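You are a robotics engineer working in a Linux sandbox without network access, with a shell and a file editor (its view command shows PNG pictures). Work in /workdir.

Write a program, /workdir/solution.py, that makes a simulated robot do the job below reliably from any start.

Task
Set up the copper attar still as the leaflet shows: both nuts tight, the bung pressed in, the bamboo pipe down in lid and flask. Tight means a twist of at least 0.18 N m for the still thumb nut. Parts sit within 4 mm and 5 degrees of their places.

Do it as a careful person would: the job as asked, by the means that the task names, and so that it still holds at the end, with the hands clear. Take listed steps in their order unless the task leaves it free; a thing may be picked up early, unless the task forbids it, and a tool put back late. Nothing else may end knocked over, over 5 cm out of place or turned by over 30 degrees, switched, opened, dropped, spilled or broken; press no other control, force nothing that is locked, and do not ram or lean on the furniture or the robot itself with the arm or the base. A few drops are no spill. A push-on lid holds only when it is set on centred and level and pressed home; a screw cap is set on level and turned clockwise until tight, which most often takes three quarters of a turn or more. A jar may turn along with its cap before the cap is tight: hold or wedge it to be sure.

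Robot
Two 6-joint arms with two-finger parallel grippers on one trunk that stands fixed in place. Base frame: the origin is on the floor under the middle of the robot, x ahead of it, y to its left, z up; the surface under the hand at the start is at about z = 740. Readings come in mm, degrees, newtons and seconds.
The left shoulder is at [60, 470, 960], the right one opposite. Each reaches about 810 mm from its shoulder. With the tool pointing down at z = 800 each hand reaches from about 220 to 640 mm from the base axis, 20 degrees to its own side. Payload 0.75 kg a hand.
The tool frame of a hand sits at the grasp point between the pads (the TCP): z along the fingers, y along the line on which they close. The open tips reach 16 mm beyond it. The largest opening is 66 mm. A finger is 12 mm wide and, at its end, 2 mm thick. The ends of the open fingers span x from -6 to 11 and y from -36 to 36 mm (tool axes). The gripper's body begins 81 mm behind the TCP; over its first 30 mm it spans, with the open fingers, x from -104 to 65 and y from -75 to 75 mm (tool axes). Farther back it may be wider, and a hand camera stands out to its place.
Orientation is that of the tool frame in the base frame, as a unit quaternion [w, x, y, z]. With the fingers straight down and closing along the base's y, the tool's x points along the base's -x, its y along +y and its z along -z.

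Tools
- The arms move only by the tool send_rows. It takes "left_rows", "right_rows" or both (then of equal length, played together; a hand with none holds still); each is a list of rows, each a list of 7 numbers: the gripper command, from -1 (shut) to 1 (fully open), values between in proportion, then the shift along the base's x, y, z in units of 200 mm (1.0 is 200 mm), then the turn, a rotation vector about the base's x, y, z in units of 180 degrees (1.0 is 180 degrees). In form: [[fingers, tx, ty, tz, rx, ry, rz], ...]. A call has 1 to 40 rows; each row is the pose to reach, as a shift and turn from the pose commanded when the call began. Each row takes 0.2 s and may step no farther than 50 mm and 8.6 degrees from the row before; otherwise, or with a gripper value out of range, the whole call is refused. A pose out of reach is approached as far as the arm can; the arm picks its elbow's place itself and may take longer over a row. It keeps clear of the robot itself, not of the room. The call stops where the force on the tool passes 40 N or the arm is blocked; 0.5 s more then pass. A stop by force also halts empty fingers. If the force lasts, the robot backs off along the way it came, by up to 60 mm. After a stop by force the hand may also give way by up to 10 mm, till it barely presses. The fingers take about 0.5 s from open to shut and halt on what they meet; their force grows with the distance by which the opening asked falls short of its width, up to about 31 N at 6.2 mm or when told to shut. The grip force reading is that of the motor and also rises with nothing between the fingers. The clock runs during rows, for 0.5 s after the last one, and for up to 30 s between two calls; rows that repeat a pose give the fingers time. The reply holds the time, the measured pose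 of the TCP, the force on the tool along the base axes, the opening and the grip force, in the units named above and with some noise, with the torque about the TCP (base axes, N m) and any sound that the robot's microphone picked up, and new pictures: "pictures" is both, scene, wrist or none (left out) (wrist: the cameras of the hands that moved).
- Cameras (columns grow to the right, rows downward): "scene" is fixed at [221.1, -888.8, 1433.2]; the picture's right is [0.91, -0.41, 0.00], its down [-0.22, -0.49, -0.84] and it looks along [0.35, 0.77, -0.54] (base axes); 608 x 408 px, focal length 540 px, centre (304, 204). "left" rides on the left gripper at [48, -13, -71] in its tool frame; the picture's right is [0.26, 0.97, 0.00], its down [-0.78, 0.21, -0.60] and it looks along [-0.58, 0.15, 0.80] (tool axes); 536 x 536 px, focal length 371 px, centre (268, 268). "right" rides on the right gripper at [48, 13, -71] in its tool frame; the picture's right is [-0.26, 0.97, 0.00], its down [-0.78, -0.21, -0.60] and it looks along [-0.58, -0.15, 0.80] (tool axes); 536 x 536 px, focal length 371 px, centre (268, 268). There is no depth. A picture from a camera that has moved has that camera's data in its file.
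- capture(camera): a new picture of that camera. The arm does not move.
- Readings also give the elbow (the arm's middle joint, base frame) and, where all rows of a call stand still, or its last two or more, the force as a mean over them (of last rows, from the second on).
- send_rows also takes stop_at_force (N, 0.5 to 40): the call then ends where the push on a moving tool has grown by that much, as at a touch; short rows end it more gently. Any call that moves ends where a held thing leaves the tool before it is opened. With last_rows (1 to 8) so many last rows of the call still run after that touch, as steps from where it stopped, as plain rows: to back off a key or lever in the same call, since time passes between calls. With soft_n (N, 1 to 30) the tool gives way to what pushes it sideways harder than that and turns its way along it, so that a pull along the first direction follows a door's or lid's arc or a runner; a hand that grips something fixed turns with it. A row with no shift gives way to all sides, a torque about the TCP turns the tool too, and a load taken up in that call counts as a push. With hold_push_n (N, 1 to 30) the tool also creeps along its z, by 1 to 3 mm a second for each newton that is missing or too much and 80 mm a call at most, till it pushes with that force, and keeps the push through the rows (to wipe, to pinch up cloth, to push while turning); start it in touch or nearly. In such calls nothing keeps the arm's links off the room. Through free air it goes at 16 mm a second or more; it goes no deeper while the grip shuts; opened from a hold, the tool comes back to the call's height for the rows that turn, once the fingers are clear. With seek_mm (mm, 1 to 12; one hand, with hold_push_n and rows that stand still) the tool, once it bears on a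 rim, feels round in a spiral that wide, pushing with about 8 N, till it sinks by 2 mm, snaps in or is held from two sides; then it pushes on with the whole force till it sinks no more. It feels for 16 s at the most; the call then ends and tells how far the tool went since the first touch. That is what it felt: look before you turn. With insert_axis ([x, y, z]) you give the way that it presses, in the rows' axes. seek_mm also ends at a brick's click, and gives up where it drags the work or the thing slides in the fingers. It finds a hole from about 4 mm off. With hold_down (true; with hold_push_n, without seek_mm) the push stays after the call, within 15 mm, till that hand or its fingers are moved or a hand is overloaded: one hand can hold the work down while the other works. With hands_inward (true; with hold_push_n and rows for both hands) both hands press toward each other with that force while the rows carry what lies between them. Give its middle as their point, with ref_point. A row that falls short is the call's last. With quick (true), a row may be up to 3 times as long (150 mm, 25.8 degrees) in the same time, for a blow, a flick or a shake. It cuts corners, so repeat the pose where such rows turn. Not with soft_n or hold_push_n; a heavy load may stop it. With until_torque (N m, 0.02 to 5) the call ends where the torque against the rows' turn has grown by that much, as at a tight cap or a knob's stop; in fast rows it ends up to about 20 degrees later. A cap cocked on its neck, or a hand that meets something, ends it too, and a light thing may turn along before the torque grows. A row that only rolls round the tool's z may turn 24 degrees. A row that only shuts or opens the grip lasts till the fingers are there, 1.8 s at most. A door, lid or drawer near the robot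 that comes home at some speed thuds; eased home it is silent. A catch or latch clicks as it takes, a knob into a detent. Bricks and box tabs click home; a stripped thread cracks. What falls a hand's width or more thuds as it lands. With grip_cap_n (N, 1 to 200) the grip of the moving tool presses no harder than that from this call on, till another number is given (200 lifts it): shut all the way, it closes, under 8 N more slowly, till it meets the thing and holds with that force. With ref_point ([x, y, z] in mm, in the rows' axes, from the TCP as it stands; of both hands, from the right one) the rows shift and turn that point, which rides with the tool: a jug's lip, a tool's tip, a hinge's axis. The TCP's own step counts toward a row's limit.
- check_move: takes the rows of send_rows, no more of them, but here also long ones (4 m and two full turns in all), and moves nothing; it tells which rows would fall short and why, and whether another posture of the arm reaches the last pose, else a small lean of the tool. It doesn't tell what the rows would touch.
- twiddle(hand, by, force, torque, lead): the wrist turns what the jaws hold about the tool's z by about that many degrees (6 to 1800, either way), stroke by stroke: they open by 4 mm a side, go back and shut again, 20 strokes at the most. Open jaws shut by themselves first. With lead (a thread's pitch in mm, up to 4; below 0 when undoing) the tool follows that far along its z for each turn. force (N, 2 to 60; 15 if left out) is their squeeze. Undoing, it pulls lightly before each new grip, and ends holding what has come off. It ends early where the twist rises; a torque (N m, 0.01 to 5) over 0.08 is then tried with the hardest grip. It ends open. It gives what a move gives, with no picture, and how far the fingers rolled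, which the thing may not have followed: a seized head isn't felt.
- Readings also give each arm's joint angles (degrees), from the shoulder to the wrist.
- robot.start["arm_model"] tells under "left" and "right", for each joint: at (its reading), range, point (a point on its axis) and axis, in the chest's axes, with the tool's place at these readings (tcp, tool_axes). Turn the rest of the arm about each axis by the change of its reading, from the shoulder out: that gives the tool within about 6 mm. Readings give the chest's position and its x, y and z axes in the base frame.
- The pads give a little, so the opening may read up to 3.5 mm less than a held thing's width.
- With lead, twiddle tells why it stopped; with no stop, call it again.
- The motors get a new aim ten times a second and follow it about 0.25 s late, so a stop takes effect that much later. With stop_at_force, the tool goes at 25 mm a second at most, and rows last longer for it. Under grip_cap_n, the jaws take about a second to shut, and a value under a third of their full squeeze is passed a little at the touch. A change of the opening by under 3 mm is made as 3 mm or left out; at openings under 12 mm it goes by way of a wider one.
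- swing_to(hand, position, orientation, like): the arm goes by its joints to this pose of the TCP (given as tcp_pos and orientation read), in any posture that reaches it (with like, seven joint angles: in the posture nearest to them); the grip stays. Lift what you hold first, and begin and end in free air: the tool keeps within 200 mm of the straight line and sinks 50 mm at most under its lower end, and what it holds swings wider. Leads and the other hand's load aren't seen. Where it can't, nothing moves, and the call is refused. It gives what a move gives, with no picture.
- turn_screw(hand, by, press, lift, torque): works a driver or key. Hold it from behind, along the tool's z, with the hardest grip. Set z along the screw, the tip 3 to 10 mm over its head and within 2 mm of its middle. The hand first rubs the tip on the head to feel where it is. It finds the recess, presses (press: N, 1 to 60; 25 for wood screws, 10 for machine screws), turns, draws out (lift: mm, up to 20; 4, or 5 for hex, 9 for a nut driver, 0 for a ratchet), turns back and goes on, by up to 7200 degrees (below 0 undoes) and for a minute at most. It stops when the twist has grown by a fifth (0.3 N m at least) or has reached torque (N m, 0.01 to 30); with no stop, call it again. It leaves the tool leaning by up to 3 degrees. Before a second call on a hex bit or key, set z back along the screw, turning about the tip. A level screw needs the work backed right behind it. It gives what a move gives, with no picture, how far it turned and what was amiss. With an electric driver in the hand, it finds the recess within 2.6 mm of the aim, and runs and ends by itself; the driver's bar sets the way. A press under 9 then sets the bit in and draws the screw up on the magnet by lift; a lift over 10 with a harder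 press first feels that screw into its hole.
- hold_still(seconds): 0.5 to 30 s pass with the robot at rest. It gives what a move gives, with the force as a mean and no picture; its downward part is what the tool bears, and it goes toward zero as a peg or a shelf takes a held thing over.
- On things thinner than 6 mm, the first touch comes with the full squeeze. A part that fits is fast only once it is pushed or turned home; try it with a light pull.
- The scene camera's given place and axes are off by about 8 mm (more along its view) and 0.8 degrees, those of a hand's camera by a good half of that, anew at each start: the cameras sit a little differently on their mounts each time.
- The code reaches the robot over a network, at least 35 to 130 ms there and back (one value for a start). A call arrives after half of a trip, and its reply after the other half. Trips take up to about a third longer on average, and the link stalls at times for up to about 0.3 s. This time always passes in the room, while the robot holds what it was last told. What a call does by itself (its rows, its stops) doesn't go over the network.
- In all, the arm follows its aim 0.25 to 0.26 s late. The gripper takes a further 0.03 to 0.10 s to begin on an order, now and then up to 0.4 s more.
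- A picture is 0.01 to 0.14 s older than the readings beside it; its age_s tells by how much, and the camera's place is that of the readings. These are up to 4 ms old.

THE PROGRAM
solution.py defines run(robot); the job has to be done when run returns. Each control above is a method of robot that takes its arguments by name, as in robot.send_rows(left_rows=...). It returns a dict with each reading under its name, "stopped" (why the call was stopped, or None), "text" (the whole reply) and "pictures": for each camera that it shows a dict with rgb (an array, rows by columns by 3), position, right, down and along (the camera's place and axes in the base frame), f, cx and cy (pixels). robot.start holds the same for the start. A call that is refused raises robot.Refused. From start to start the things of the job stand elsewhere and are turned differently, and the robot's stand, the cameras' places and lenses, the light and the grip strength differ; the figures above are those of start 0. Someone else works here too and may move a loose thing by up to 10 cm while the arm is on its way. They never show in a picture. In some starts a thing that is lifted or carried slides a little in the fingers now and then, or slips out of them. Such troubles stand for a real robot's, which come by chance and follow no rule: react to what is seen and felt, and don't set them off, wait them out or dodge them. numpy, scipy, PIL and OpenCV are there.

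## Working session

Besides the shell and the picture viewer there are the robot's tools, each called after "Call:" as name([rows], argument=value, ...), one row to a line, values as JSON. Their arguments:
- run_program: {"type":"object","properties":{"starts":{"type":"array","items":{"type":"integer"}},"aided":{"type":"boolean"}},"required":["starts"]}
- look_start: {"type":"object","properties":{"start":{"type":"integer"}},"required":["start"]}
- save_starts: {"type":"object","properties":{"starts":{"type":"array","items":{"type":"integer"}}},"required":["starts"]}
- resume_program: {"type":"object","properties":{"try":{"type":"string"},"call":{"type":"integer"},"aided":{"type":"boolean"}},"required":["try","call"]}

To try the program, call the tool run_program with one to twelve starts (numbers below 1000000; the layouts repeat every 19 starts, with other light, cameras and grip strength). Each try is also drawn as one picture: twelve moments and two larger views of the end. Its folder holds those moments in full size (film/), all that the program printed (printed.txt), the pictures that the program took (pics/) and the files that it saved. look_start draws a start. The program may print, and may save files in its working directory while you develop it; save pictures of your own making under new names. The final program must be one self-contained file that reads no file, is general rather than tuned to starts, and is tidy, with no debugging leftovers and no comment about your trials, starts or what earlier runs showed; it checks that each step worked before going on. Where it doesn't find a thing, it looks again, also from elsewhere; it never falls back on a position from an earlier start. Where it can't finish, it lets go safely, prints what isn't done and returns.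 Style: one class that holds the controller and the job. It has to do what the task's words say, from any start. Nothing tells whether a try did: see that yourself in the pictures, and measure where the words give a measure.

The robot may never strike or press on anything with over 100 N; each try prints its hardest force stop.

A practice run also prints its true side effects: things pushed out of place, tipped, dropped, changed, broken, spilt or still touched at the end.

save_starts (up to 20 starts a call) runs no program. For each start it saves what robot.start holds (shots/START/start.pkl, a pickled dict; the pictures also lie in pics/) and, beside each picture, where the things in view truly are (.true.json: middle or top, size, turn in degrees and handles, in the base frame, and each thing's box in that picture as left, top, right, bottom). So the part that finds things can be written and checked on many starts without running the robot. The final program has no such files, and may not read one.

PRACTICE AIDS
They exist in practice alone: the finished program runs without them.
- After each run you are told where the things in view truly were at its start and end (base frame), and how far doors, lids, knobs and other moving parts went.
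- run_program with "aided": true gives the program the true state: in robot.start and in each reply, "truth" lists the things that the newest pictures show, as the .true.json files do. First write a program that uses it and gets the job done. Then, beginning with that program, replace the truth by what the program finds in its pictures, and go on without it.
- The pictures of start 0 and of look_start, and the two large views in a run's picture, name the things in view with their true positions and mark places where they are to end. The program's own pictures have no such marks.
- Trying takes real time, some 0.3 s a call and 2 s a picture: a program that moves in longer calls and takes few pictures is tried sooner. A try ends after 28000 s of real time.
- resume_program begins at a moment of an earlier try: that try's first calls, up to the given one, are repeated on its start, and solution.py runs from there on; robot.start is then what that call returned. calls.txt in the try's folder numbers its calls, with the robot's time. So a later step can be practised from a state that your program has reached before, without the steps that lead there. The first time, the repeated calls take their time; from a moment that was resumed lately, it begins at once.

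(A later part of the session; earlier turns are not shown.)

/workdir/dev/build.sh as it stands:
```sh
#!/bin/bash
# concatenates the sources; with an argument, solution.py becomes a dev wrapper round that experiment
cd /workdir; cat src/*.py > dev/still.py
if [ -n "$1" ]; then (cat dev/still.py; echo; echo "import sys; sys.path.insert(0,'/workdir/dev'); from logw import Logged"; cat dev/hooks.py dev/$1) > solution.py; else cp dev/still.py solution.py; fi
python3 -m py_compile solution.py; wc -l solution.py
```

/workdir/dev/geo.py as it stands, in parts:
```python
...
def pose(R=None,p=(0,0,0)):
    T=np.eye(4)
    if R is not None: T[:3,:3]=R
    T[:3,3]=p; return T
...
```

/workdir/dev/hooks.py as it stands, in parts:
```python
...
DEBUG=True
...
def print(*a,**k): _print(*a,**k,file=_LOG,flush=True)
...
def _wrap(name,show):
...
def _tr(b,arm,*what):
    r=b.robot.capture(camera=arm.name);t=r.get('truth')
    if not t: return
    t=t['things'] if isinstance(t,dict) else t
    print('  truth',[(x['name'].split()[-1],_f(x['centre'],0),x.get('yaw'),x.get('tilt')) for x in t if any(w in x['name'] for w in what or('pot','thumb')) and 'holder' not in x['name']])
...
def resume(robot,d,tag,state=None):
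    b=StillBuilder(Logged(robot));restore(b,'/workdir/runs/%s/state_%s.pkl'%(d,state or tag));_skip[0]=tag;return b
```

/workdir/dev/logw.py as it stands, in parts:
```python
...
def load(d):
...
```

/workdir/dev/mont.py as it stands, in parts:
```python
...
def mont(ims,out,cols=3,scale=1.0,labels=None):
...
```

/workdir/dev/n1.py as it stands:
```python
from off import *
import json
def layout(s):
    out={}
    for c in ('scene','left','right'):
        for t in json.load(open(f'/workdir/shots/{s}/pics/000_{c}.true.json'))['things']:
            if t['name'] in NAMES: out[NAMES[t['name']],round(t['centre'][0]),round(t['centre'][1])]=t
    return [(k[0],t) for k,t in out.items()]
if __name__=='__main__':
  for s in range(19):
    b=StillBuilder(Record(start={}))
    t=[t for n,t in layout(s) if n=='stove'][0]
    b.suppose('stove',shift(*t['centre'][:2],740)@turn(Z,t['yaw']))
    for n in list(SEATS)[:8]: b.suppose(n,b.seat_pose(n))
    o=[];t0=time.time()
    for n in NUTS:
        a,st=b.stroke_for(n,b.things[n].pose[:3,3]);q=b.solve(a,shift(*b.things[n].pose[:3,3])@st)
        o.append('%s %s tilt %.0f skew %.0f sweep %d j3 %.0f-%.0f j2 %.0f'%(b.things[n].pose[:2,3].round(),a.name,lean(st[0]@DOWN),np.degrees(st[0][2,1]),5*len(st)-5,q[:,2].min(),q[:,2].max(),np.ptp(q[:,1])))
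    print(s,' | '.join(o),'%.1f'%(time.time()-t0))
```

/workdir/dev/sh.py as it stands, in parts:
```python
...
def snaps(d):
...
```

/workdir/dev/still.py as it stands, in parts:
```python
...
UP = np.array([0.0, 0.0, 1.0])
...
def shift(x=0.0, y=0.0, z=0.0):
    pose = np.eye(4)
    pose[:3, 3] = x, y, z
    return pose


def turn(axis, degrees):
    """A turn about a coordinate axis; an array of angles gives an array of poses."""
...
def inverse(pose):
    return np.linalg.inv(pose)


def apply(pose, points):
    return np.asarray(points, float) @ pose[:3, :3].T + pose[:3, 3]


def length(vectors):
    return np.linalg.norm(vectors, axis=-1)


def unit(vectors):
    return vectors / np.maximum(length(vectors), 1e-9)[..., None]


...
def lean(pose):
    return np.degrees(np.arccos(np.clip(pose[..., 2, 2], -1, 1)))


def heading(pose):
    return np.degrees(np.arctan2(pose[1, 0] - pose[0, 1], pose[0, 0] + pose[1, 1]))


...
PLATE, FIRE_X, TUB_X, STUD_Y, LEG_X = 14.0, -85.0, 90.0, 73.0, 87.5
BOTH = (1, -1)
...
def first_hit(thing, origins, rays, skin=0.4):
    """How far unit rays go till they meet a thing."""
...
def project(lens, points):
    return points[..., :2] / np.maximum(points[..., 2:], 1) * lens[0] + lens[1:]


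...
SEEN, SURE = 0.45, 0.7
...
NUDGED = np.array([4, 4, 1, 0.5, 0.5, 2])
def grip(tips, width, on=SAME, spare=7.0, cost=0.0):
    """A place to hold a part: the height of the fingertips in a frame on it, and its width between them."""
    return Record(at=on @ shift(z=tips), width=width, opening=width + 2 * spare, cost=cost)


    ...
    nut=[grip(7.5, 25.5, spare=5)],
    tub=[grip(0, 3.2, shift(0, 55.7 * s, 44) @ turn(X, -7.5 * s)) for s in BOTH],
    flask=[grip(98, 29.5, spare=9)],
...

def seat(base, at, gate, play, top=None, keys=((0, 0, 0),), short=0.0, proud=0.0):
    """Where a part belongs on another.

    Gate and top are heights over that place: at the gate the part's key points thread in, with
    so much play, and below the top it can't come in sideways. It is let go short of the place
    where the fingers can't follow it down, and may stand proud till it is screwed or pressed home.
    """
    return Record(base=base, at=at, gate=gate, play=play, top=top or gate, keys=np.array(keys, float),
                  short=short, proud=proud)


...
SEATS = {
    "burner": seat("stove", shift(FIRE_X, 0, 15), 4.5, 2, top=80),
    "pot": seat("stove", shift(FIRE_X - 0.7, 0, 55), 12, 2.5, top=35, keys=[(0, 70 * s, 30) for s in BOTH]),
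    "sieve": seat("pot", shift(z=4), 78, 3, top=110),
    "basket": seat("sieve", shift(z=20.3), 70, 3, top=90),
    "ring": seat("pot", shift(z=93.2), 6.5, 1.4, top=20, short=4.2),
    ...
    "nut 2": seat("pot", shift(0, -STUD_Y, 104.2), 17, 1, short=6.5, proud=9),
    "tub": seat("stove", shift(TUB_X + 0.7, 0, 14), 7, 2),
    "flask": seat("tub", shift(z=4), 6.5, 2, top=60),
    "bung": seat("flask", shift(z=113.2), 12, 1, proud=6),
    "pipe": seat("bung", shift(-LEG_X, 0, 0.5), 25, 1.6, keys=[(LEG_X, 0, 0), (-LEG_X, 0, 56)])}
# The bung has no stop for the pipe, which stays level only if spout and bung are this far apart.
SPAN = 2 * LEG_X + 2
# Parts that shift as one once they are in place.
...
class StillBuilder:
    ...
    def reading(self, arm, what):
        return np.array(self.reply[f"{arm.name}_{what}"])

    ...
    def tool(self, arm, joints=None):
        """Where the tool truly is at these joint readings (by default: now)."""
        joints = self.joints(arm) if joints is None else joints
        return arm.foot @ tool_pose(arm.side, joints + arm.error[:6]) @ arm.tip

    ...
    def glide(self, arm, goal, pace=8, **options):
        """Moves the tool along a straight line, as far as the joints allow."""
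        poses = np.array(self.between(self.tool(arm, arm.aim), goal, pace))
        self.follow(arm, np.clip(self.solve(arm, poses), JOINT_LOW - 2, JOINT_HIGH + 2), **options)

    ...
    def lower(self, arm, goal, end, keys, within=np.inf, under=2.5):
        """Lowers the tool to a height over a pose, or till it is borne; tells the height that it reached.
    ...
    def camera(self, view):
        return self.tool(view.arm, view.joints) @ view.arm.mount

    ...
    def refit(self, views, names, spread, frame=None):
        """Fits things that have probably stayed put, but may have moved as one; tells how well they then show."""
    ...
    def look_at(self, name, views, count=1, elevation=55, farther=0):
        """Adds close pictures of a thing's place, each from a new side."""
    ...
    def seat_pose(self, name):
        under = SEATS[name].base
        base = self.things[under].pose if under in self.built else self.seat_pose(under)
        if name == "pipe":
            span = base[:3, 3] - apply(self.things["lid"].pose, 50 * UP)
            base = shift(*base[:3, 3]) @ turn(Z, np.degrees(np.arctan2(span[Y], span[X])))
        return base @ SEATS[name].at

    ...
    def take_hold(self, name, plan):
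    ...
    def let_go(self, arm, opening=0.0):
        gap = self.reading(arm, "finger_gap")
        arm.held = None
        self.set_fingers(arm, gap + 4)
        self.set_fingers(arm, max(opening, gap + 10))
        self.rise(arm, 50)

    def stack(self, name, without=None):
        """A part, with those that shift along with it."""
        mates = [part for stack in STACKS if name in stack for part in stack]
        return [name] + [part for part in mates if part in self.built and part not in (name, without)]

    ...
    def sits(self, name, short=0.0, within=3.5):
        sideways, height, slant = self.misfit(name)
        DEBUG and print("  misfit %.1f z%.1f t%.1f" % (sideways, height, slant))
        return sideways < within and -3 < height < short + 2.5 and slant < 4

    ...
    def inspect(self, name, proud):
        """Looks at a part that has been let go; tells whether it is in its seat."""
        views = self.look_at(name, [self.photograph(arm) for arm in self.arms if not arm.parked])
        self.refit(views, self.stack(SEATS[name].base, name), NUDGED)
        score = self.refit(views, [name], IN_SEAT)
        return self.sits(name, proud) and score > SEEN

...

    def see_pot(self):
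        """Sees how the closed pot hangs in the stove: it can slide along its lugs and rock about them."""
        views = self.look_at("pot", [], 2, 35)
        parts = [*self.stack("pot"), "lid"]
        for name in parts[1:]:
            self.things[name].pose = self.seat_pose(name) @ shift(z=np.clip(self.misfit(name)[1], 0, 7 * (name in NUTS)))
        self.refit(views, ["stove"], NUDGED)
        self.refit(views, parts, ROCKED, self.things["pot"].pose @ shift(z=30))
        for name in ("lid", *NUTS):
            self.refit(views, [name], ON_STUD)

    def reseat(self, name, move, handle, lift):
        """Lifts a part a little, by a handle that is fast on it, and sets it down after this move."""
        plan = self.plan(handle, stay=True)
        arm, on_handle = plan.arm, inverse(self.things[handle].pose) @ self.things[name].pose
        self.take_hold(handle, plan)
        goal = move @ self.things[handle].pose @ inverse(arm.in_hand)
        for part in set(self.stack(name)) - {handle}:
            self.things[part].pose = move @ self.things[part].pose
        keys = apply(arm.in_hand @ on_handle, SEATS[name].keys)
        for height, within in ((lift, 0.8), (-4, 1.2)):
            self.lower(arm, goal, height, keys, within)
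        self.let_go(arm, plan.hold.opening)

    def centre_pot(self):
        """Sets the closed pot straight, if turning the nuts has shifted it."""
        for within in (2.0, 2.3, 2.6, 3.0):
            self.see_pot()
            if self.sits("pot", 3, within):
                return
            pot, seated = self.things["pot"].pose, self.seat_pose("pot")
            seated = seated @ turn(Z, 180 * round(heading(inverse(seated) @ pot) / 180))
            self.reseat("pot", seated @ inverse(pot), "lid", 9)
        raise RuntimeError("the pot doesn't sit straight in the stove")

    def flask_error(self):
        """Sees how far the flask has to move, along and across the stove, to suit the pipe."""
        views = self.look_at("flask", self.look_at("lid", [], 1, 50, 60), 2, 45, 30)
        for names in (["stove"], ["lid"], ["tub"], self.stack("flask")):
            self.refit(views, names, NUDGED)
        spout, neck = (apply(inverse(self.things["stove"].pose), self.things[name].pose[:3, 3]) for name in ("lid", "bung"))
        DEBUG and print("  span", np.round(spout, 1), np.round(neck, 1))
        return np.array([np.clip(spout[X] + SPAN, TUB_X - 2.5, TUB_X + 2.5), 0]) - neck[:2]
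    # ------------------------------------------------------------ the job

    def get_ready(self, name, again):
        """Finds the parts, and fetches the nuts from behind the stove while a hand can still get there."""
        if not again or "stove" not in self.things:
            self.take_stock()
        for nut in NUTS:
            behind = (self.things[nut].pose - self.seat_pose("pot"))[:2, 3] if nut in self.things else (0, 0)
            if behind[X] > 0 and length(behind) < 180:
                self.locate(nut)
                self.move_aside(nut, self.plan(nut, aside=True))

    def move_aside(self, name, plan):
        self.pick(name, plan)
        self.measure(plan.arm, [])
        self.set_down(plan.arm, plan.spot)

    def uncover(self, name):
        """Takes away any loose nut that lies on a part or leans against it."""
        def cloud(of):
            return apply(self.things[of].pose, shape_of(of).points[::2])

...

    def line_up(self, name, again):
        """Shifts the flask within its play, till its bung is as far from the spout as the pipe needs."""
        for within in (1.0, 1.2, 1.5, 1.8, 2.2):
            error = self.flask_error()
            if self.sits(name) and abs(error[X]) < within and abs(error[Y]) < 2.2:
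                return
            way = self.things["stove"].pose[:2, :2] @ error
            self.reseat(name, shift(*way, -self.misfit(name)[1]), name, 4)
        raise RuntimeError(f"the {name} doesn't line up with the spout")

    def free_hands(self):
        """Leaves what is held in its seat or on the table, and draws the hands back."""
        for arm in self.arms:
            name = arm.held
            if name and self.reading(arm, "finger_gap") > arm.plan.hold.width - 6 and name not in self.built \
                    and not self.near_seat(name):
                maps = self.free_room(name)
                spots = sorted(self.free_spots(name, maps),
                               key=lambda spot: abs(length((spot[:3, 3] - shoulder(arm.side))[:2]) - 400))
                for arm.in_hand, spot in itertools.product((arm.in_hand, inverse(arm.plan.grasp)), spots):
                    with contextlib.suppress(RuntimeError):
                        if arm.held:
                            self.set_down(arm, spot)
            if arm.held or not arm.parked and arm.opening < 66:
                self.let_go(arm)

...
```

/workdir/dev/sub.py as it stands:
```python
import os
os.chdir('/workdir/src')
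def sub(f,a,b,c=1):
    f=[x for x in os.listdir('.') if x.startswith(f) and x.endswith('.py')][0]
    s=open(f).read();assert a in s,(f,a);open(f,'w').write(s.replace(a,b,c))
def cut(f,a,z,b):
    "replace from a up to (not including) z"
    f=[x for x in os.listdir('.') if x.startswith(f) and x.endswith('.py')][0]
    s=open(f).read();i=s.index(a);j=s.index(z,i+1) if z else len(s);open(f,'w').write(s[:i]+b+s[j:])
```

```bash
cd /workdir; cat runs/038_start0/dev.txt
```

```text
== saved line__flask call 0 t=2326 cpu 0
  stove [0.88, 0.86]  lid [0.9, 0.87]  tub [0.81, 0.76]  flask [0.87, 0.84]  span [-84.7   0.2 156.7] [ 86.5   1.  132. ]
  truth [('lid', '(552,89,923)', 86.0, 0), ('tub', '(544,-83,787)', -119.0, 0), ('flask', '(545,-81,821)', -119.0, 0), ('bung', '(545,-81,884)', -11.0, 0)]
  misfit 1.2 z0.2 t0.3
 plan flask right cost 3.2 tilt 21 w 29.5 at (545,-75,758) lean 0 
  confirm#10 0.88 36.7/3.5 18.8/3.7 10.4/1.3 8.1/0.7 4.6/0.7 |  confirm#16 0.86 4.1/0.4 1.6/0.7 -3.9/2.4 -4.0/2.5 1.7/0.4 2.4/2.1 -1.8/0.4 | 6.3/3.3 5.6/2.6 5.0/1.2 5.0/1.6 3.3/1.1 3.3/0.8 | 0.9/1.5 0.8/2.3!1 0.9/2.3!1 0.5/3.9 0.1/3.9!5 |  stove [0.93, 0.9]  lid [0.91, 0.89]  tub [0.81, 0.76]  flask [0.69, 0.82]  span [-84.4   0.  156.8] [ 89.7   0.3 131.7]
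  truth [('lid', '(552,89,923)', 86.0, 0), ('tub', '(544,-83,787)', -119.0, 0), ('flask', '(544,-84,821)', -118.0, 0), ('bung', '(544,-84,884)', -10.0, 0)]
  misfit 1.1 z-0.1 t1.2
 plan flask right cost 3.2 tilt 21 w 29.5 at (545,-78,758) lean 1 
  confirm#52 0.83 39.4/4.5 27.7/3.3 6.1/1.4 |  confirm#56 0.74 -2.7/2.6 -0.4/0.6 | 1.9/3.3 2.6/1.7 2.6/1.7 3.9/0.3 | 1.7/3.6 -0.2/2.4!2 -0.4/2.2!2 -0.5/2.2!6 |  stove [0.9, 0.88]  lid [0.88, 0.85]  tub [0.76, 0.73]  flask [0.66, 0.71]  span [-84.6   0.5 156.9] [ 90.4   0.8 132.3]
  truth [('lid', '(552,89,923)', 86.0, 0), ('tub', '(544,-83,787)', -119.0, 0), ('flask', '(545,-84,821)', -118.0, 0), ('bung', '(545,-84,884)', -9.0, 0)]
  misfit 1.9 z-0.1 t2.1
 plan flask right cost 3.3 tilt 21 w 29.5 at (544,-79,758) lean 2 
  confirm#87 0.81 35.5/3.5!2 19.5/1.7 10.8/1.4 6.9/0.5 6.2/0.8 |  confirm#93 0.92 2.9/0.3!1 1.6/0.0 -0.0/0.2 | -0.1/2.8 3.5/4.0 0.3/2.0 2.8/2.3 5.7/0.7 5.8/0.2 5.8/2.5 5.4/2.7 5.5/2.8 5.1/2.4 5.2/1.9!2 5.3/1.8 5.0/1.1!1 5.0/1.0!3 | 5.1/3.4!6 |  stove [0.94, 0.91]  lid [0.94, 0.91]  tub [0.78, 0.76]  flask [0.43, 0.6]  span [-84.6   0.  156.9] [ 90.4  -0.8 131.1]
  truth [('lid', '(552,89,923)', 86.0, 0), ('tub', '(544,-83,787)', -119.0, 0), ('flask', '(544,-83,821)', -114.0, 0), ('bung', '(544,-83,884)', -6.0, 0)]
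  misfit 4.1 z3.8 t3.5
 plan flask right cost 3.3 tilt 26 w 29.5 at (542,-80,762) lean 4 
  confirm#128 0.83 32.1/3.6 16.9/3.1 12.0/1.6 4.1/2.1 |  confirm#133 0.49 4.7/1.2 3.0/0.6 1.3/0.4 0.1/0.3 | 3.7/2.4 3.7/2.2!2 3.7/2.2 3.6/1.8!1 3.6/1.8 3.6/1.6 3.7/0.8 | 3.8/4.0!5 |  stove [0.93, 0.91]  lid [0.93, 0.89]  tub [0.81, 0.78]  flask [0.41, 0.5, 0.49]  span [-84.7   0.  157. ] [ 91.1  -2.  131.1]
  truth [('lid', '(552,89,923)', 86.0, 0), ('tub', '(544,-83,787)', -119.0, 0), ('flask', '(544,-85,821)', -115.0, 0), ('bung', '(544,-85,884)', -7.0, 0)]
  misfit 6.0 z7.8 t4.0
 plan flask right cost 3.4 tilt 21 w 29.5 at (539,-78,766) lean 4 
  confirm#161 0.46 34.4/4.6 22.8/3.0 14.5/2.4 4.4/1.3 |Setback: the flask isn't where it was.
  stove [0.92, 0.9]  lid [0.91, 0.89]  tub [0.81, 0.79]  flask [0.5, 0.53, 0.55]  span [-84.5   0.  157. ] [ 89.1  -1.6 131.3]
  truth [('lid', '(552,89,923)', 86.0, 0), ('tub', '(544,-83,787)', -119.0, 0), ('flask', '(544,-85,821)', -115.0, 0), ('bung', '(544,-85,884)', -7.0, 0)]
  misfit 7.8 z8.0 t4.3
 plan flask right cost 3.2 tilt 21 w 29.5 at (539,-72,766) lean 4 
Setback: the flask isn't where it was.
Not done: line up flask, install pipe.
```

```bash
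cd /workdir/dev; cat p1.py; grep -n "^FINGER\b" -A6 ../src/c_*.py; sed -n 1,159p ../src/a_math.py
```

```text
"plans of all steps, from the true layouts"
from n1 import *
def world(s):
    b=StillBuilder(Record(start={}));k=0
    for n,t in layout(s):
        if n=='nut': k+=1;n='nut %d'%k
        sh=shape_of(n);R=turn(Z,t['yaw'])@turn(X,t['tilt'] if 'nut' in n else 0)
        if n=='leaflet': p=shift(*t['centre'][:2],740)@R
        elif 'nut' in n: p=shift(*t['centre'])@R@shift(z=-8)
        else: p=shift(*t['centre'][:2],752.5 if n=='pipe' else 740)@R
        b.suppose(n,p)
    return b
if __name__=='__main__':
  only=sys.argv[2:]
  for s in eval(sys.argv[1]):
    b=world(s);o=[]
    for n in SEATS:
        if n in b.things and (not only or n.split()[0] in only):
          try:
            for k in range(3):
                t0=time.time();p=b.plan(n);o.append('%s:%s%.0f/t%.0f%s'%(n,p.arm.name[0],p.cost,lean(p.grasp@DOWN),'' if p.spot is None else '>'))
                if n=='pipe': o.append('x%.0f %.1fs'%(p.grasp[0,3],time.time()-t0))
                if p.spot is None: break
                b.suppose(n,p.spot)
          except RuntimeError as e: o.append(n+':NONE')
        b.suppose(n,b.seat_pose(n));b.built.append(n)
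    print(s,' '.join(o),flush=True)
4:FINGER = ((16, -2, 8, 0, 2), (-20, -14.7, 15.4, 3.5, 17.7), (-34, -19.6, 23, 4.9, 27), (-50, -24, 23, 6.5, 32))
5-FINGER_EDGES = (((7.93, 1.96, 16), (0.206, 0.435, -1), np.arange(2, 30, 1.0)),
6-                ((-1.92, 0, 16), (-0.352, 0.098, -1), np.arange(2, 48, 1.5)),
7-                ((-1.92, 0, 16), (1, 0, 0), np.arange(1.5, 9, 1.0)))
8-# The map of the table on which things are searched for.
9-VOTE_CELL, VOTE_PAD = 4.0, 70
10-VOTE_CORNER, VOTE_CELLS = np.array([140.0, -720.0]), (200, 360)
"""Sets up the copper attar still with two arms and their hand cameras.

Lengths are in mm and angles in degrees; a pose is a 4x4 matrix in the base frame.
The arms first calibrate themselves on the parts that they see. Each part is then
found by its outline, gripped, measured in the fingers, set in its place and checked.
"""
import contextlib
import itertools
from types import SimpleNamespace as Record

import cv2
import numpy as np
from scipy.optimize import least_squares
from scipy.spatial.distance import cdist
from scipy.spatial.transform import Rotation

# ---------------------------------------------------------------- poses

X, Y, Z = 0, 1, 2
SAME = np.eye(4)
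UP = np.array([0.0, 0.0, 1.0])
TABLE = 740.0


def shift(x=0.0, y=0.0, z=0.0):
    pose = np.eye(4)
    pose[:3, 3] = x, y, z
    return pose


def turn(axis, degrees):
    """A turn about a coordinate axis; an array of angles gives an array of poses."""
    angle = np.radians(degrees)
    pose = np.tile(SAME, np.shape(angle) + (1, 1))
    i, j = (axis + 1) % 3, (axis + 2) % 3
    pose[..., i, i] = pose[..., j, j] = np.cos(angle)
    pose[..., j, i] = np.sin(angle)
    pose[..., i, j] = -np.sin(angle)
    return pose


def motion(six):
    """The pose for a shift and a rotation vector."""
    pose = shift(*six[:3])
    pose[:3, :3] = cv2.Rodrigues(np.radians(six[3:]))[0]
    return pose


def about(point, move):
    """The same move, with its turn made round a point."""
    return shift(*point) @ move @ shift(*np.negative(point))


def rotation_vector(pose):
    return Rotation.from_matrix(pose[..., :3, :3]).as_rotvec(degrees=True)


def difference(goal, start):
    """The shift and rotation vector, in base axes, that lead from start to goal."""
    return np.r_[goal[:3, 3] - start[:3, 3], rotation_vector(goal @ inverse(start))]


def inverse(pose):
    return np.linalg.inv(pose)


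def apply(pose, points):
    return np.asarray(points, float) @ pose[:3, :3].T + pose[:3, 3]


def length(vectors):
    return np.linalg.norm(vectors, axis=-1)


def unit(vectors):
    return vectors / np.maximum(length(vectors), 1e-9)[..., None]


def steps_between(first, last):
    return np.linspace(first, last, abs(last - first) + 1).round().astype(int)


def lean(pose):
    return np.degrees(np.arccos(np.clip(pose[..., 2, 2], -1, 1)))


def heading(pose):
    return np.degrees(np.arctan2(pose[1, 0] - pose[0, 1], pose[0, 0] + pose[1, 1]))


# ---------------------------------------------------------------- the arms

DOWN = turn(Y, 180)
JOINT_AXES = (Z, Y, Y, Z, Y, Z)
UPPER_ARM, ELBOW_OFFSET, FOREARM, HAND = 300.0, 60.0, 300.0, 199.7
LINKS = (SAME, shift(ELBOW_OFFSET, 0, UPPER_ARM), shift(z=FOREARM), SAME, shift(z=HAND), SAME)
JOINT_LOW = np.array([-170, -100, 27, -165, 14, -170])
JOINT_HIGH = np.array([170, 68, 172, 165, 123, 170])
JOINT_STIFFNESS = np.array([750, 4600, 3960, 1360, 650, 180.0])  # N mm a degree
# How far the readings may be off: the joints' zeros, the arm's foot, the fingers on the wrist.
ARM_ERROR_SPREAD = np.array([1, 1, 1, 3, 3, 3, 4, 4, 1.5, 0.6, 0.6, 0.1, 0.4, 0.3, 0.5, 0.1, 0.2, 0.1])


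def shoulder(side):
    return np.array([60.0, 470.0 * side, 960.0])


def joint_frames(side, joints):
    """The frames of the six joints, then that of the tool."""
    frames = [shift(*shoulder(side))]
    for axis, angle, link in zip(JOINT_AXES, joints, LINKS):
        frames.append(frames[-1] @ turn(axis, angle) @ link)
    return frames


def tool_pose(side, joints):
    return joint_frames(side, joints)[-1]


def frame_screws(frame):
    """The motions, as seen at the base's origin, for a mm along and a degree round a frame's axes."""
    axes = frame[:3, :3].T
    return np.vstack([np.c_[axes, 0 * axes], np.radians(np.c_[np.cross(frame[:3, 3], axes), axes])])


def joint_screws(side, joints):
    frames = zip(joint_frames(side, joints), JOINT_AXES)
    return np.array([frame_screws(frame)[3 + axis] for frame, axis in frames])


def joint_angles(side, pose):
    """Elbow-up joint angles for tool poses; the elbow comes out straight beyond reach."""
    wrist = pose[..., :3, 3] - HAND * pose[..., :3, 2] - shoulder(side)
    upper = np.hypot(UPPER_ARM, ELBOW_OFFSET)
    kink = np.arctan2(ELBOW_OFFSET, UPPER_ARM)
    cosine = (length(wrist) ** 2 - upper ** 2 - FOREARM ** 2) / (2 * upper * FOREARM)
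    bend = np.arccos(np.clip(cosine, -1, 1))
    pitch = np.arctan2(length(wrist[..., :2]), wrist[..., 2]) - kink
    pitch = pitch - np.arctan2(FOREARM * np.sin(bend), upper + FOREARM * np.cos(bend))
    arm = np.degrees([np.arctan2(wrist[..., 1], wrist[..., 0]), pitch, bend + kink])
    rest = turn(Y, -arm[1] - arm[2]) @ turn(Z, -arm[0]) @ pose
    twist = np.degrees(np.arctan2(rest[..., 1, 2], rest[..., 0, 2]))
    roll = np.degrees(np.arctan2(rest[..., 2, 1], -rest[..., 2, 0]))
    return np.stack([*arm, twist, lean(rest), roll], axis=-1)


def servo_lag(joints):
    """How far each joint sags under the arm's weight, and how far friction holds it back."""
    lever = np.sin(np.radians([joints[1] + 11.3, joints[1] + joints[2], sum(joints[[1, 2, 4]])]))
    sag = np.array([0, lever @ (0.93, 1.08, 0.42) - 0.5, 0.63, 0, 0.3 * lever[2], 0])
    return sag, np.array([0.25, 0.44 + 0.46 * lever[0], min(0.5, joints[2] / 130), 0.15, 0.15, 0.4])


def reach_pose(side, swing, radius, height, tilt, yaw):
    """A tool pose in the arm's own terms: swung inward, tilted outward, turned about itself."""
    base = shift(*shoulder(side)[:2]) @ turn(Z, -side * swing) @ shift(radius, 0, height)
    return base @ turn(Y, -tilt) @ turn(Z, side * yaw) @ DOWN
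```

```bash
cd /workdir/dev; python3 - <<'E'
from sub import *
cut('h_','    def reseat(self',None,'''    def centre_pot(self):
        """Lifts the closed pot a little by its spout and sets it straight, if turning the nuts has shifted it."""
        for within in (2.0, 2.3, 2.6, 3.0):
            self.see_pot()
            if self.sits("pot", 3, within):
                return
            pot, seated = self.things["pot"].pose, self.seat_pose("pot")
            seated = seated @ turn(Z, 180 * round(heading(inverse(seated) @ pot) / 180))
            on_lid = inverse(self.things["lid"].pose) @ pot
            for part in self.stack("pot"):
                self.things[part].pose = seated @ inverse(pot) @ self.things[part].pose
            plan = self.plan("lid", stay=True)
            arm = plan.arm
            self.take_hold("lid", plan)
            pot = arm.in_hand @ on_lid
            for height in (9, -4):
                self.lower(arm, seated @ inverse(pot), height, apply(pot, SEATS["pot"].keys), 1.2)
            self.let_go(arm, plan.hold.opening)
        raise RuntimeError("the pot doesn't sit straight in the stove")

    def see_receiver(self):
        """Sees where spout, tub and flask stand, along and across the stove."""
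        for name in ("tub", "flask", "bung"):
            self.things[name].pose = self.seat_pose(name)
        views = self.look_at("flask", self.look_at("lid", [], 1, 50, 60), 2, 45, 30)
        for names in (["stove"], ["lid"], ["tub"], self.stack("flask")):
            if self.refit(views, names, NUDGED) < SEEN:
                raise RuntimeError(f"the {names[0]} isn't where it was")
        return [(inverse(self.things["stove"].pose) @ self.things[name].pose)[:2, 3] for name in ("lid", "tub", "flask")]

    def nudge(self, name, way, lift):
        """Shifts a part in its seat, along and across the stove."""
        plan, way = self.plan(name, stay=True), self.things["stove"].pose[:2, :2] @ way
        self.take_hold(name, plan)
        start = self.tool(plan.arm, plan.arm.aim)
        for step in (shift(z=lift), shift(*way, lift), shift(*way)):
            self.glide(plan.arm, step @ start, 2)
            DEBUG and print("   nudge", np.round((self.tool(plan.arm) - start)[:3, 3], 1), self.reading(plan.arm, "wrist_force"))
        self.let_go(plan.arm, plan.hold.opening)

''')
cut('i_','    def line_up(self','    def free_hands','''    def line_up(self, name, again):
        """Shifts tub and flask within their play, till the bung is as far from the spout as the pipe needs."""
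        for leeway in 0.25 * np.arange(6) + again:
            spout, tub, flask = self.see_receiver()
            DEBUG and print("  span", np.round(spout, 1), np.round(tub, 1), np.round(flask, 1))
            way = np.array([np.clip(spout[X] + SPAN, TUB_X - 2, TUB_X + 2), 0]) - flask
            if abs(way[X]) < 1.2 + leeway and length(flask - (TUB_X, 0)) < 3.2 + leeway / 4:
                return
            if way[X] > 0 and (flask + way - tub)[X] > 1.8:
                self.nudge("tub", (TUB_X + 4, 0) - tub, 0)
            else:
                self.nudge(name, way, 5)
        raise RuntimeError(f"the {name} doesn't line up with the spout")

''')
sub('e_','''    tub=[grip(0, 3.2, shift(0, 55.7 * s, 44) @ turn(X, -7.5 * s)) for s in BOTH],''','''    tub=[grip(tips, 3.2, shift(0, 55.7 * s, 44) @ turn(X, -7.5 * s), cost=tips / 2) for s in BOTH for tips in (0, 9)],''')
E
cat > /workdir/dev/x_r.py <<'E'
ATTEMPTS=1
_wrap('see_receiver',lambda b,r:_tr(b,[a for a in b.arms if not a.parked][0],'lid','flask','tub','bung'))
def run(robot):
    b=resume(robot,'035_start0','line__flask','insta_pipe');b.run()
E
cd /workdir; dev/build.sh x_r.py
```

```text
1936 solution.py
```

Call:
resume_program(try="035_start0", call=1233, aided=true)

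```text
start 0: the program ran to its end; ended at 2666 s after 181 calls; force stops 0; side effects: none; picture: runs/039_start0/film.png
truly, at the start (base frame, mm): clay stove middle [548.0, 5.0, 787.0], turned -93.0 degrees; spirit burner middle [315.0, 437.0, 757.0], turned -21.0 degrees; still pot middle [592.0, 264.0, 800.0], turned -90.0 degrees; steam sieve middle [640.0, 437.0, 785.0], turned 104.0 degrees; petal basket middle [467.0, 431.0, 770.0], turned -102.0 degrees; sealing ring middle [360.0, 85.0, 744.0], turned -90.0 degrees; still lid middle [355.0, 260.0, 766.0], turned -5.0 degrees; cooling tub middle [542.0, -304.0, 772.0], turned -97.0 degrees; receiver flask middle [711.0, -442.0, 802.0], turned -157.0 degrees; bamboo pipe middle [424.0, -362.0, 811.0], turned -87.0 degrees; still thumb nut middle [387.0, -152.0, 748.0], turned 92.0 degrees; still thumb nut middle [366.0, -94.0, 748.0], turned 32.0 degrees; cork bung middle [392.0, -216.0, 752.0], turned -98.0 degrees; nut holder middle [342.0, -46.0, 750.0], turned -105.0 degrees; pipe holder middle [424.0, -362.0, 782.0], turned -87.0 degrees
truly, at the end (base frame, mm): clay stove middle [548.0, 5.0, 787.0], turned -93.0 degrees; still pot middle [554.0, 90.0, 855.0], turned -95.0 degrees; still lid middle [552.0, 89.0, 923.0], turned 86.0 degrees; cooling tub middle [542.0, -86.0, 787.0], turned -120.0 degrees; receiver flask middle [543.0, -86.0, 822.0], turned -116.0 degrees; bamboo pipe middle [548.0, 1.0, 927.0], turned -93.0 degrees; still thumb nut middle [626.0, 83.0, 908.0], turned 39.0 degrees; cork bung middle [543.0, -85.0, 884.0], turned -8.0 degrees; pipe holder middle [424.0, -362.0, 782.0], turned -87.0 degrees
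```

```bash
cd /workdir; cat runs/039_start0/dev.txt
```

```text
== saved line__flask call 0 t=2326 cpu 0
  stove [0.89, 0.86]  lid [0.9, 0.86]  tub [0.44, 0.68]  flask [0.51, 0.85]  truth [('lid', '(552,89,923)', 86.0, 0), ('tub', '(544,-83,787)', -119.0, 0), ('flask', '(545,-81,821)', -119.0, 0), ('bung', '(545,-81,884)', -11.0, 0)]
  span [-84.7   0.2] [88.3  0.4] [86.9  0.7]
 plan tub right cost 7.4 tilt 8 w 3.2 at (545,-77,754) lean 0 
  confirm#11 0.64 34.5/5.0 17.5/2.3 11.6/0.5 8.3/0.6 4.1/1.1 |  confirm#17 0.54 3.7/1.0 1.6/1.1 -1.6/1.5 -2.5/0.2 |   nudge [ 0.1 -0.  -2.4] [-0.7 -1.8  1.5]
   nudge [-1.9 -1.9 -2.5] [10.5  9.3 -2.3]
   nudge [-1.9 -1.9 -2.5] [ 9.8 10.4 -2.9]
  stove [0.88, 0.85]  lid [0.9, 0.85]  tub [0.78, 0.75]  flask [0.88, 0.86]  truth [('lid', '(552,89,923)', 86.0, 0), ('tub', '(542,-85,787)', -118.0, 0), ('flask', '(543,-84,821)', -118.0, 0), ('bung', '(543,-84,884)', -9.0, 0)]
  span [-84.6   0.4] [90.2 -1.5] [89.3 -1. ]
 plan tub right cost 7.4 tilt 8 w 3.2 at (543,-79,754) lean 0 
  confirm#39 0.71 33.6/3.3 17.9/3.8 9.4/1.1 8.1/0.6 3.5/2.6 3.6/1.8 |  confirm#46 0.66 3.7/1.6 1.6/1.8 1.4/2.6 1.1/0.8 0.8/1.3!1 -1.4/0.4 |   nudge [-0.4  0.4 -1.8] [-6.6 -6.1  1.8]
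   nudge [-0.3  0.1 -2. ] [7.2 6.7 3.4]
   nudge [-0.3  0.  -2. ] [7.2 6.6 3.1]
  stove [0.88, 0.85]  lid [0.89, 0.86]  tub [0.39, 0.78]  flask [0.68, 0.84]  truth [('lid', '(552,89,923)', 86.0, 0), ('tub', '(541,-84,787)', -117.0, 0), ('flask', '(541,-84,821)', -116.0, 0), ('bung', '(541,-84,884)', -8.0, 0)]
  span [-84.4   0.2] [90.  -2.5] [90.  -2.8]
 plan tub right cost 8.0 tilt 9 w 3.2 at (541,-78,754) lean 0 
  confirm#70 0.89 34.5/3.6 17.8/1.9 11.1/0.7 7.9/0.8 6.6/0.7 |  confirm#76 0.89 2.3/0.8 0.7/0.5 |   nudge [-0.5  0.3 -0.7] [-5.  -3.1  2.5]
   nudge [-0.6  0.3 -0.9] [5.3 7.4 4.7]
   nudge [-0.5  0.3 -0.9] [5.3 7.6 4.2]
  stove [0.92, 0.89]  lid [0.94, 0.92]  tub [0.87, 0.82]  flask [0.89, 0.87]  truth [('lid', '(552,89,923)', 86.0, 0), ('tub', '(541,-85,787)', -118.0, 0), ('flask', '(542,-84,821)', -117.0, 0), ('bung', '(542,-84,884)', -9.0, 0)]
  span [-84.5  -0. ] [90.1 -2.1] [89.3 -1.2]
 plan tub right cost 7.3 tilt 22 w 3.2 at (542,-79,754) lean 0 
  confirm#97 0.85 34.6/3.1 17.5/1.7 10.9/0.7 6.8/0.4 5.6/0.8 |  confirm#103 0.49 -0.1/3.2 1.3/0.3 1.7/1.0 -0.0/1.3 -0.2/1.0 |   nudge [ 1.7  0.6 -1.1] [0.7 0.6 1.9]
   nudge [ 1.3  0.5 -1.4] [3.  5.1 1.5]
   nudge [ 1.4  0.4 -1.5] [2.6 6.2 1.5]
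  stove [0.87, 0.85]  lid [0.87, 0.84]  tub [0.81, 0.8]  flask [0.86, 0.85]  truth [('lid', '(552,89,923)', 86.0, 0), ('tub', '(542,-86,787)', -120.0, 0), ('flask', '(543,-86,821)', -116.0, 0), ('bung', '(543,-86,884)', -8.0, 0)]
  span [-84.5   0.3] [91.2 -1.6] [91.9 -0.4]

== saved insta_pipe call 124 t=2555 cpu 56
  misfit 381.3 z-120.3 t0.0
 plan pipe right cost 9.1 tilt 40 w 16 at (427,-357,752) lean 0 
  confirm#128 0.82 32.6/3.3 14.3/0.9 10.8/0.9 8.2/0.6 6.6/0.8 |  confirm#134 0.86 2.6/0.4 1.3/0.5 -0.3/0.3 |  gap 14.6
  lid [0.91, 0.87]  bung [0.83, 0.81]  pipe [0.74, 0.8]  hold#146 (2.8,0.4,-0.0,-1.1,-0.3,-0.3)
 38.8/3.3 32.1/2.0 32.3/2.2 35.8/1.1 36.7/1.3 32.3/1.2 |  lid [0.92, 0.9]  bung [0.85, 0.83]  pipe [0.84, 0.84]  hold#154 (3.4,0.2,-0.0,-1.1,-0.3,-0.3)
 30.9/1.0 29.0/0.4 29.0/0.4 27.4/0.9 27.4/0.9 27.4/0.9 | 21.2/1.6 9.3/0.3 2.8/0.9 2.7/1.0 2.9/0.9 3.7/1.6 0.2/0.9 |  lid [0.88, 0.87]  bung [0.86, 0.84]  pipe [0.82, 0.75]  hold#169 (3.4,0.3,0.1,-1.1,-0.2,-0.4)
  misfit 1.0 z0.1 t0.5
  bung [0.89, 0.86]  pipe [0.68, 0.75]  misfit 1.4 z-4.3 t2.3
  inspect#179 0.78 False
Setback: the pipe hasn't stayed in its seat.
Not done: install pipe.
```

```bash
cd /workdir/dev; cat sh.py; python3 - <<'E'
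import pickle
for d in ('018_start0','031_start0'):
    f=open('/workdir/runs/%s/views.pkl'%d,'rb');o=[]
    while 1:
        try: e=pickle.load(f)
        except EOFError: break
        o.append((e[0],[v[0] for v in e[3]]))
    print(o)
E
```

```text
"""sh.py run call... : overlays of the snapshots"""
from off import *
def snaps(d):
    d='/workdir/runs/'+d;f=open(d+'/views.pkl','rb');pics={e[0]:e[3]['pictures'] for e in load(d) if e[1]=='capture'};out={}
    while True:
        try: tag,n,s,vs=pickle.load(f)
        except EOFError: return out
        b=StillBuilder(Record(start={}))
        for a,x in zip(b.arms,s['arms']): vars(a).update(x)
        for k,p in s['things'].items(): b.suppose(k,p)
        vars(b).update(s['rest'])
        for c,a,q,gap,lens,bl in vs:
            v=Record(arm=b.arms[a=='right'],joints=q,gap=gap,lens=lens,rgb=pics[c][a]['rgb'],tag=tag,n=c,distances={},blinds=[Record(shape=x,pose=p) for x,p in zip((FOREARM_SHAPE,HAND_SHAPE,FINGER_SHAPE,FINGER_SHAPE),bl)]);out[c]=(b,v)
if __name__=='__main__':
    ims=[];lab=[];sc=float(os.environ.get('SC',1))
    for a in sys.argv[1:]:
        if 'start' in a: S=snaps(a);continue
        b,v=S[max(k for k in S if k<=int(a))];b.develop(v);ims.append(draw(b,v,sc));lab.append('%d %s'%(v.n,v.tag))
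    mont(ims,'../v/m.png',int(os.environ.get('C',3)),1,lab)
[('confirm sieve', [4]), ('confirm sieve', [10]), ('hold sieve', [24, 25]), ('hold sieve', [41, 42]), ('inspect sieve', [46, 47, 52]), ('confirm basket', [54]), ('confirm basket', [60]), ('hold basket', [73, 74]), ('hold basket', [88, 89]), ('inspect basket', [93, 94, 99]), ('confirm ring', [102]), ('confirm ring', [108]), ('hold ring', [120, 121]), ('hold ring', [126, 127]), ('hold ring', [133, 134]), ('inspect ring', [138, 139, 144]), ('confirm lid', [146]), ('confirm lid', [152]), ('hold lid', [166, 167]), ('hold lid', [172, 173]), ('hold lid', [197, 198]), ('hold lid', [200, 201]), ('hold lid', [205, 206]), ('hold lid', [225, 226]), ('inspect lid', [230, 231, 235])]
[('see_pot', [2, 5]), ('confirm lid', [7]), ('confirm lid', [14]), ('see_pot', [39, 43]), ('FAIL confirm', [43, 48])]
```

```bash
cd /workdir/dev; python3 - <<'E'
from sh import *
ims=[];lab=[]
for d in ('018_start0','031_start0','033_start0','039_start0'):
    S=snaps(d)
    for c,(b,v) in S.items():
        for s in (1,-1):
            p=apply(b.things['stove'].pose,np.array([(FIRE_X+x,78*s,z) for x,z in ((0,88),(12,92),(-12,92))]))
            cam=b.camera(v);l=apply(inverse(cam),p);px=project(v.lens,l)[0]
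            e=cam[:3,3]-p
            vis=all((first_hit(t,p+unit(e)*6,unit(e))>length(e)).all() for t in b.things.values())
            if l[0,2]>0 and l[0,2]<260 and (px>50).all() and (px<480).all() and vis and v.arm.window[int(px[1]),int(px[0])]:
                x,y=px.astype(int);ims.append(cv2.resize(v.rgb[y-50:y+50,x-50:x+50],None,fx=4,fy=4,interpolation=cv2.INTER_CUBIC));lab.append('%s %d d%d'%(d[:3],c,l[0,2]))
print(lab)
mont(ims[:6],'../v/m.png',3,1,lab[:6])
E
```

```text
['033 33 d157', '033 50 d157', '033 55 d157', '039 11 d243', '039 39 d242', '039 97 d197', '039 146 d246', '039 154 d237', '039 174 d256']
```

View /workdir/v/m.png

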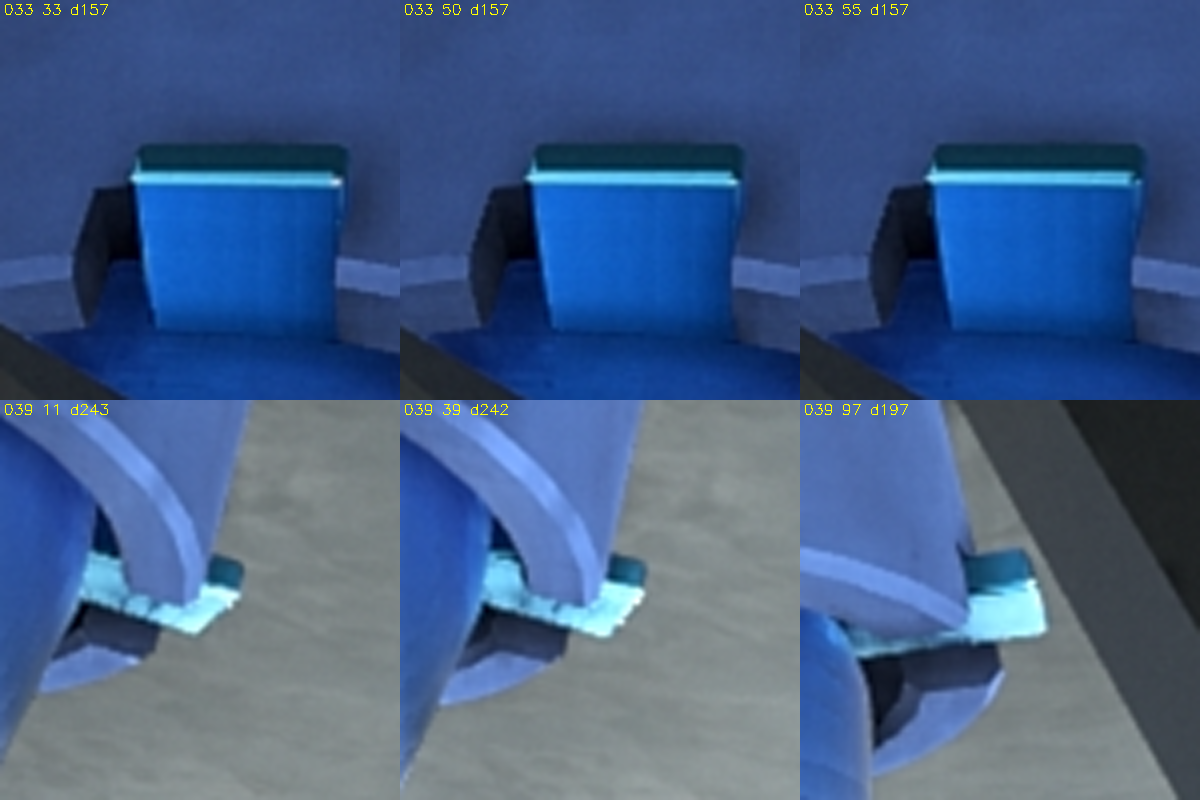

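```bash
cd /workdir/dev; python3 - <<'E'
from sub import *
sub('e_','shift(FIRE_X - 0.7, 0, 55)','shift(FIRE_X - 1.2, 0, 55)')
sub('e_','shift(TUB_X + 0.7, 0, 14)','shift(TUB_X + 1.2, 0, 14)')
sub('e_','SPAN = 2 * LEG_X + 2','SPAN = 2 * LEG_X + 3.8')
sub('e_','short=0.0, proud=0.0):','short=0.0, proud=0.0, sunk=0.0):')
sub('e_','short=short, proud=proud)','short=short, proud=proud, sunk=sunk)')
sub('e_','''    where the fingers can't follow it down, and may stand proud till it is screwed or pressed home.
''','''    where the fingers can't follow it down; it may stand proud till it is screwed or pressed home,
    or be sunk by its own weight.
''')
sub('e_','''    "pipe": seat("bung", shift(-LEG_X, 0, 0.5), 25, 1.6, keys=[(LEG_X, 0, 0), (-LEG_X, 0, 56)])}''',
'''    "pipe": seat("bung", shift(-0.7, 0, 2) @ turn(Y, -1.2), 22, 1.6, keys=[(LEG_X, 0, 0), (-LEG_X, 0, 56)], sunk=3.5)}''')
sub('h_','''            span = base[:3, 3] - apply(self.things["lid"].pose, 50 * UP)
            base = shift(*base[:3, 3]) @ turn''','''            span = (base[:3, 3] - apply(self.things["lid"].pose, 50 * UP)) * (1, 1, 0)
            base = shift(*base[:3, 3] - span / 2) @ turn''')
sub('h_','and -3 < height < short + 2.5 and slant < 4','and -3 - SEATS[name].sunk < height < short + 2.5 and slant < 4.5')
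cut('h_','    def nudge(self',None,'''    def nudge(self, name, way, lift):
        """Shifts a part in its seat, along and across the stove."""
        plan, way = self.plan(name, stay=True), self.things["stove"].pose[:2, :2] @ way
        self.take_hold(name, plan)
        goal = shift(*way) @ self.tool(plan.arm)
        for height in sorted({lift, 0}, reverse=True):
            self.lower(plan.arm, goal, height, plan.arm.in_hand[None, :3, 3], 0.6 + 0.2 * height)
        self.let_go(plan.arm, plan.hold.opening)

''')
sub('h_','''        for within in (2.0, 2.3, 2.6, 3.0):
            self.see_pot()
            if self.sits("pot", 3, within):
                return
''','''        for leeway in range(4):
            self.see_pot()
            pot, spout = (self.on_stove(name) - (FIRE_X, 0) for name in ("pot", "lid"))
            DEBUG and print("  pot", np.round(pot, 1), np.round(spout, 1))
            if self.sits("pot", 3, 5) and max(length(pot), length(spout)) < 3 + leeway / 5 and spout[X] < leeway - 0.3:
                return
''')
sub('h_','''            pot, seated = self.things["pot"].pose, self.seat_pose("pot")
''','''            pot, seated = self.things["pot"].pose, self.seat_pose("pot") @ shift(-0.6)
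''')
sub('h_','''        return [(inverse(self.things["stove"].pose) @ self.things[name].pose)[:2, 3] for name in ("lid", "tub", "flask")]''','''        return [self.on_stove(name) for name in ("lid", "tub", "flask")]''')
sub('h_','''    def see_pot(self):''','''    def on_stove(self, name):
        """Where a part stands along and across the stove."""
        return (inverse(self.things["stove"].pose) @ self.things[name].pose)[:2, 3]

    def see_pot(self):''')
sub('h_','Sees where spout, tub and flask stand, along and across the stove.','Sees where spout, tub and flask stand on the stove.')
cut('i_','            way = np.array([np.clip','        raise RuntimeError(f"the {name} doesn\'t line','''            way = np.array([np.clip(spout[X] + SPAN, TUB_X - 2, TUB_X + 2.3), 0]) - flask
            if abs(way[X]) < 1 + leeway and length(flask - (TUB_X, 0)) < 3.2 + leeway / 4:
                return
            if (flask + way - tub)[X] > 2.2 or abs(tub[Y]) > 1.8:
                self.nudge("tub", (TUB_X + 1.8, 0) - tub, 0)
            else:
                self.nudge(name, way, 4)
''')
E
cat >> /workdir/dev/x_r.py <<'E'
    for k in range(2):
        b.reply=b.robot.hold_still(seconds=30);b.inspect('pipe',0);print(b.on_stove('lid'),b.on_stove('bung'),lean(b.things['bung'].pose))
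E
cd /workdir; dev/build.sh x_r.py
```

```text
1944 solution.py
```

Call:
resume_program(try="035_start0", call=1233, aided=true)

```text
start 0: the program ran to its end; ended at 2608 s after 127 calls; force stops 0; side effects: none; picture: runs/040_start0/film.png
truly, at the start (base frame, mm): clay stove middle [548.0, 5.0, 787.0], turned -93.0 degrees; spirit burner middle [315.0, 437.0, 757.0], turned -21.0 degrees; still pot middle [592.0, 264.0, 800.0], turned -90.0 degrees; steam sieve middle [640.0, 437.0, 785.0], turned 104.0 degrees; petal basket middle [467.0, 431.0, 770.0], turned -102.0 degrees; sealing ring middle [360.0, 85.0, 744.0], turned -90.0 degrees; still lid middle [355.0, 260.0, 766.0], turned -5.0 degrees; cooling tub middle [542.0, -304.0, 772.0], turned -97.0 degrees; receiver flask middle [711.0, -442.0, 802.0], turned -157.0 degrees; bamboo pipe middle [424.0, -362.0, 811.0], turned -87.0 degrees; still thumb nut middle [387.0, -152.0, 748.0], turned 92.0 degrees; still thumb nut middle [366.0, -94.0, 748.0], turned 32.0 degrees; cork bung middle [392.0, -216.0, 752.0], turned -98.0 degrees; nut holder middle [342.0, -46.0, 750.0], turned -105.0 degrees; pipe holder middle [424.0, -362.0, 782.0], turned -87.0 degrees
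truly, at the end (base frame, mm): clay stove middle [548.0, 5.0, 787.0], turned -93.0 degrees; still pot middle [554.0, 90.0, 855.0], turned -95.0 degrees; sealing ring middle [554.0, 89.0, 893.0], turned -131.0 degrees; still lid middle [552.0, 89.0, 923.0], turned 86.0 degrees; cooling tub middle [544.0, -87.0, 787.0], turned -118.0 degrees; receiver flask middle [545.0, -84.0, 822.0], turned -117.0 degrees; bamboo pipe middle [549.0, 2.0, 924.0], turned -92.0 degrees; still thumb nut middle [481.0, 96.0, 908.0], turned -146.0 degrees; still thumb nut middle [626.0, 83.0, 908.0], turned 39.0 degrees; cork bung middle [545.0, -83.0, 884.0], turned -9.0 degrees; leaflet middle [816.0, -60.0, 873.0], turned -81.0 degrees; nut holder middle [342.0, -46.0, 750.0], turned -105.0 degrees; pipe holder middle [423.0, -362.0, 782.0], turned -87.0 degrees
```

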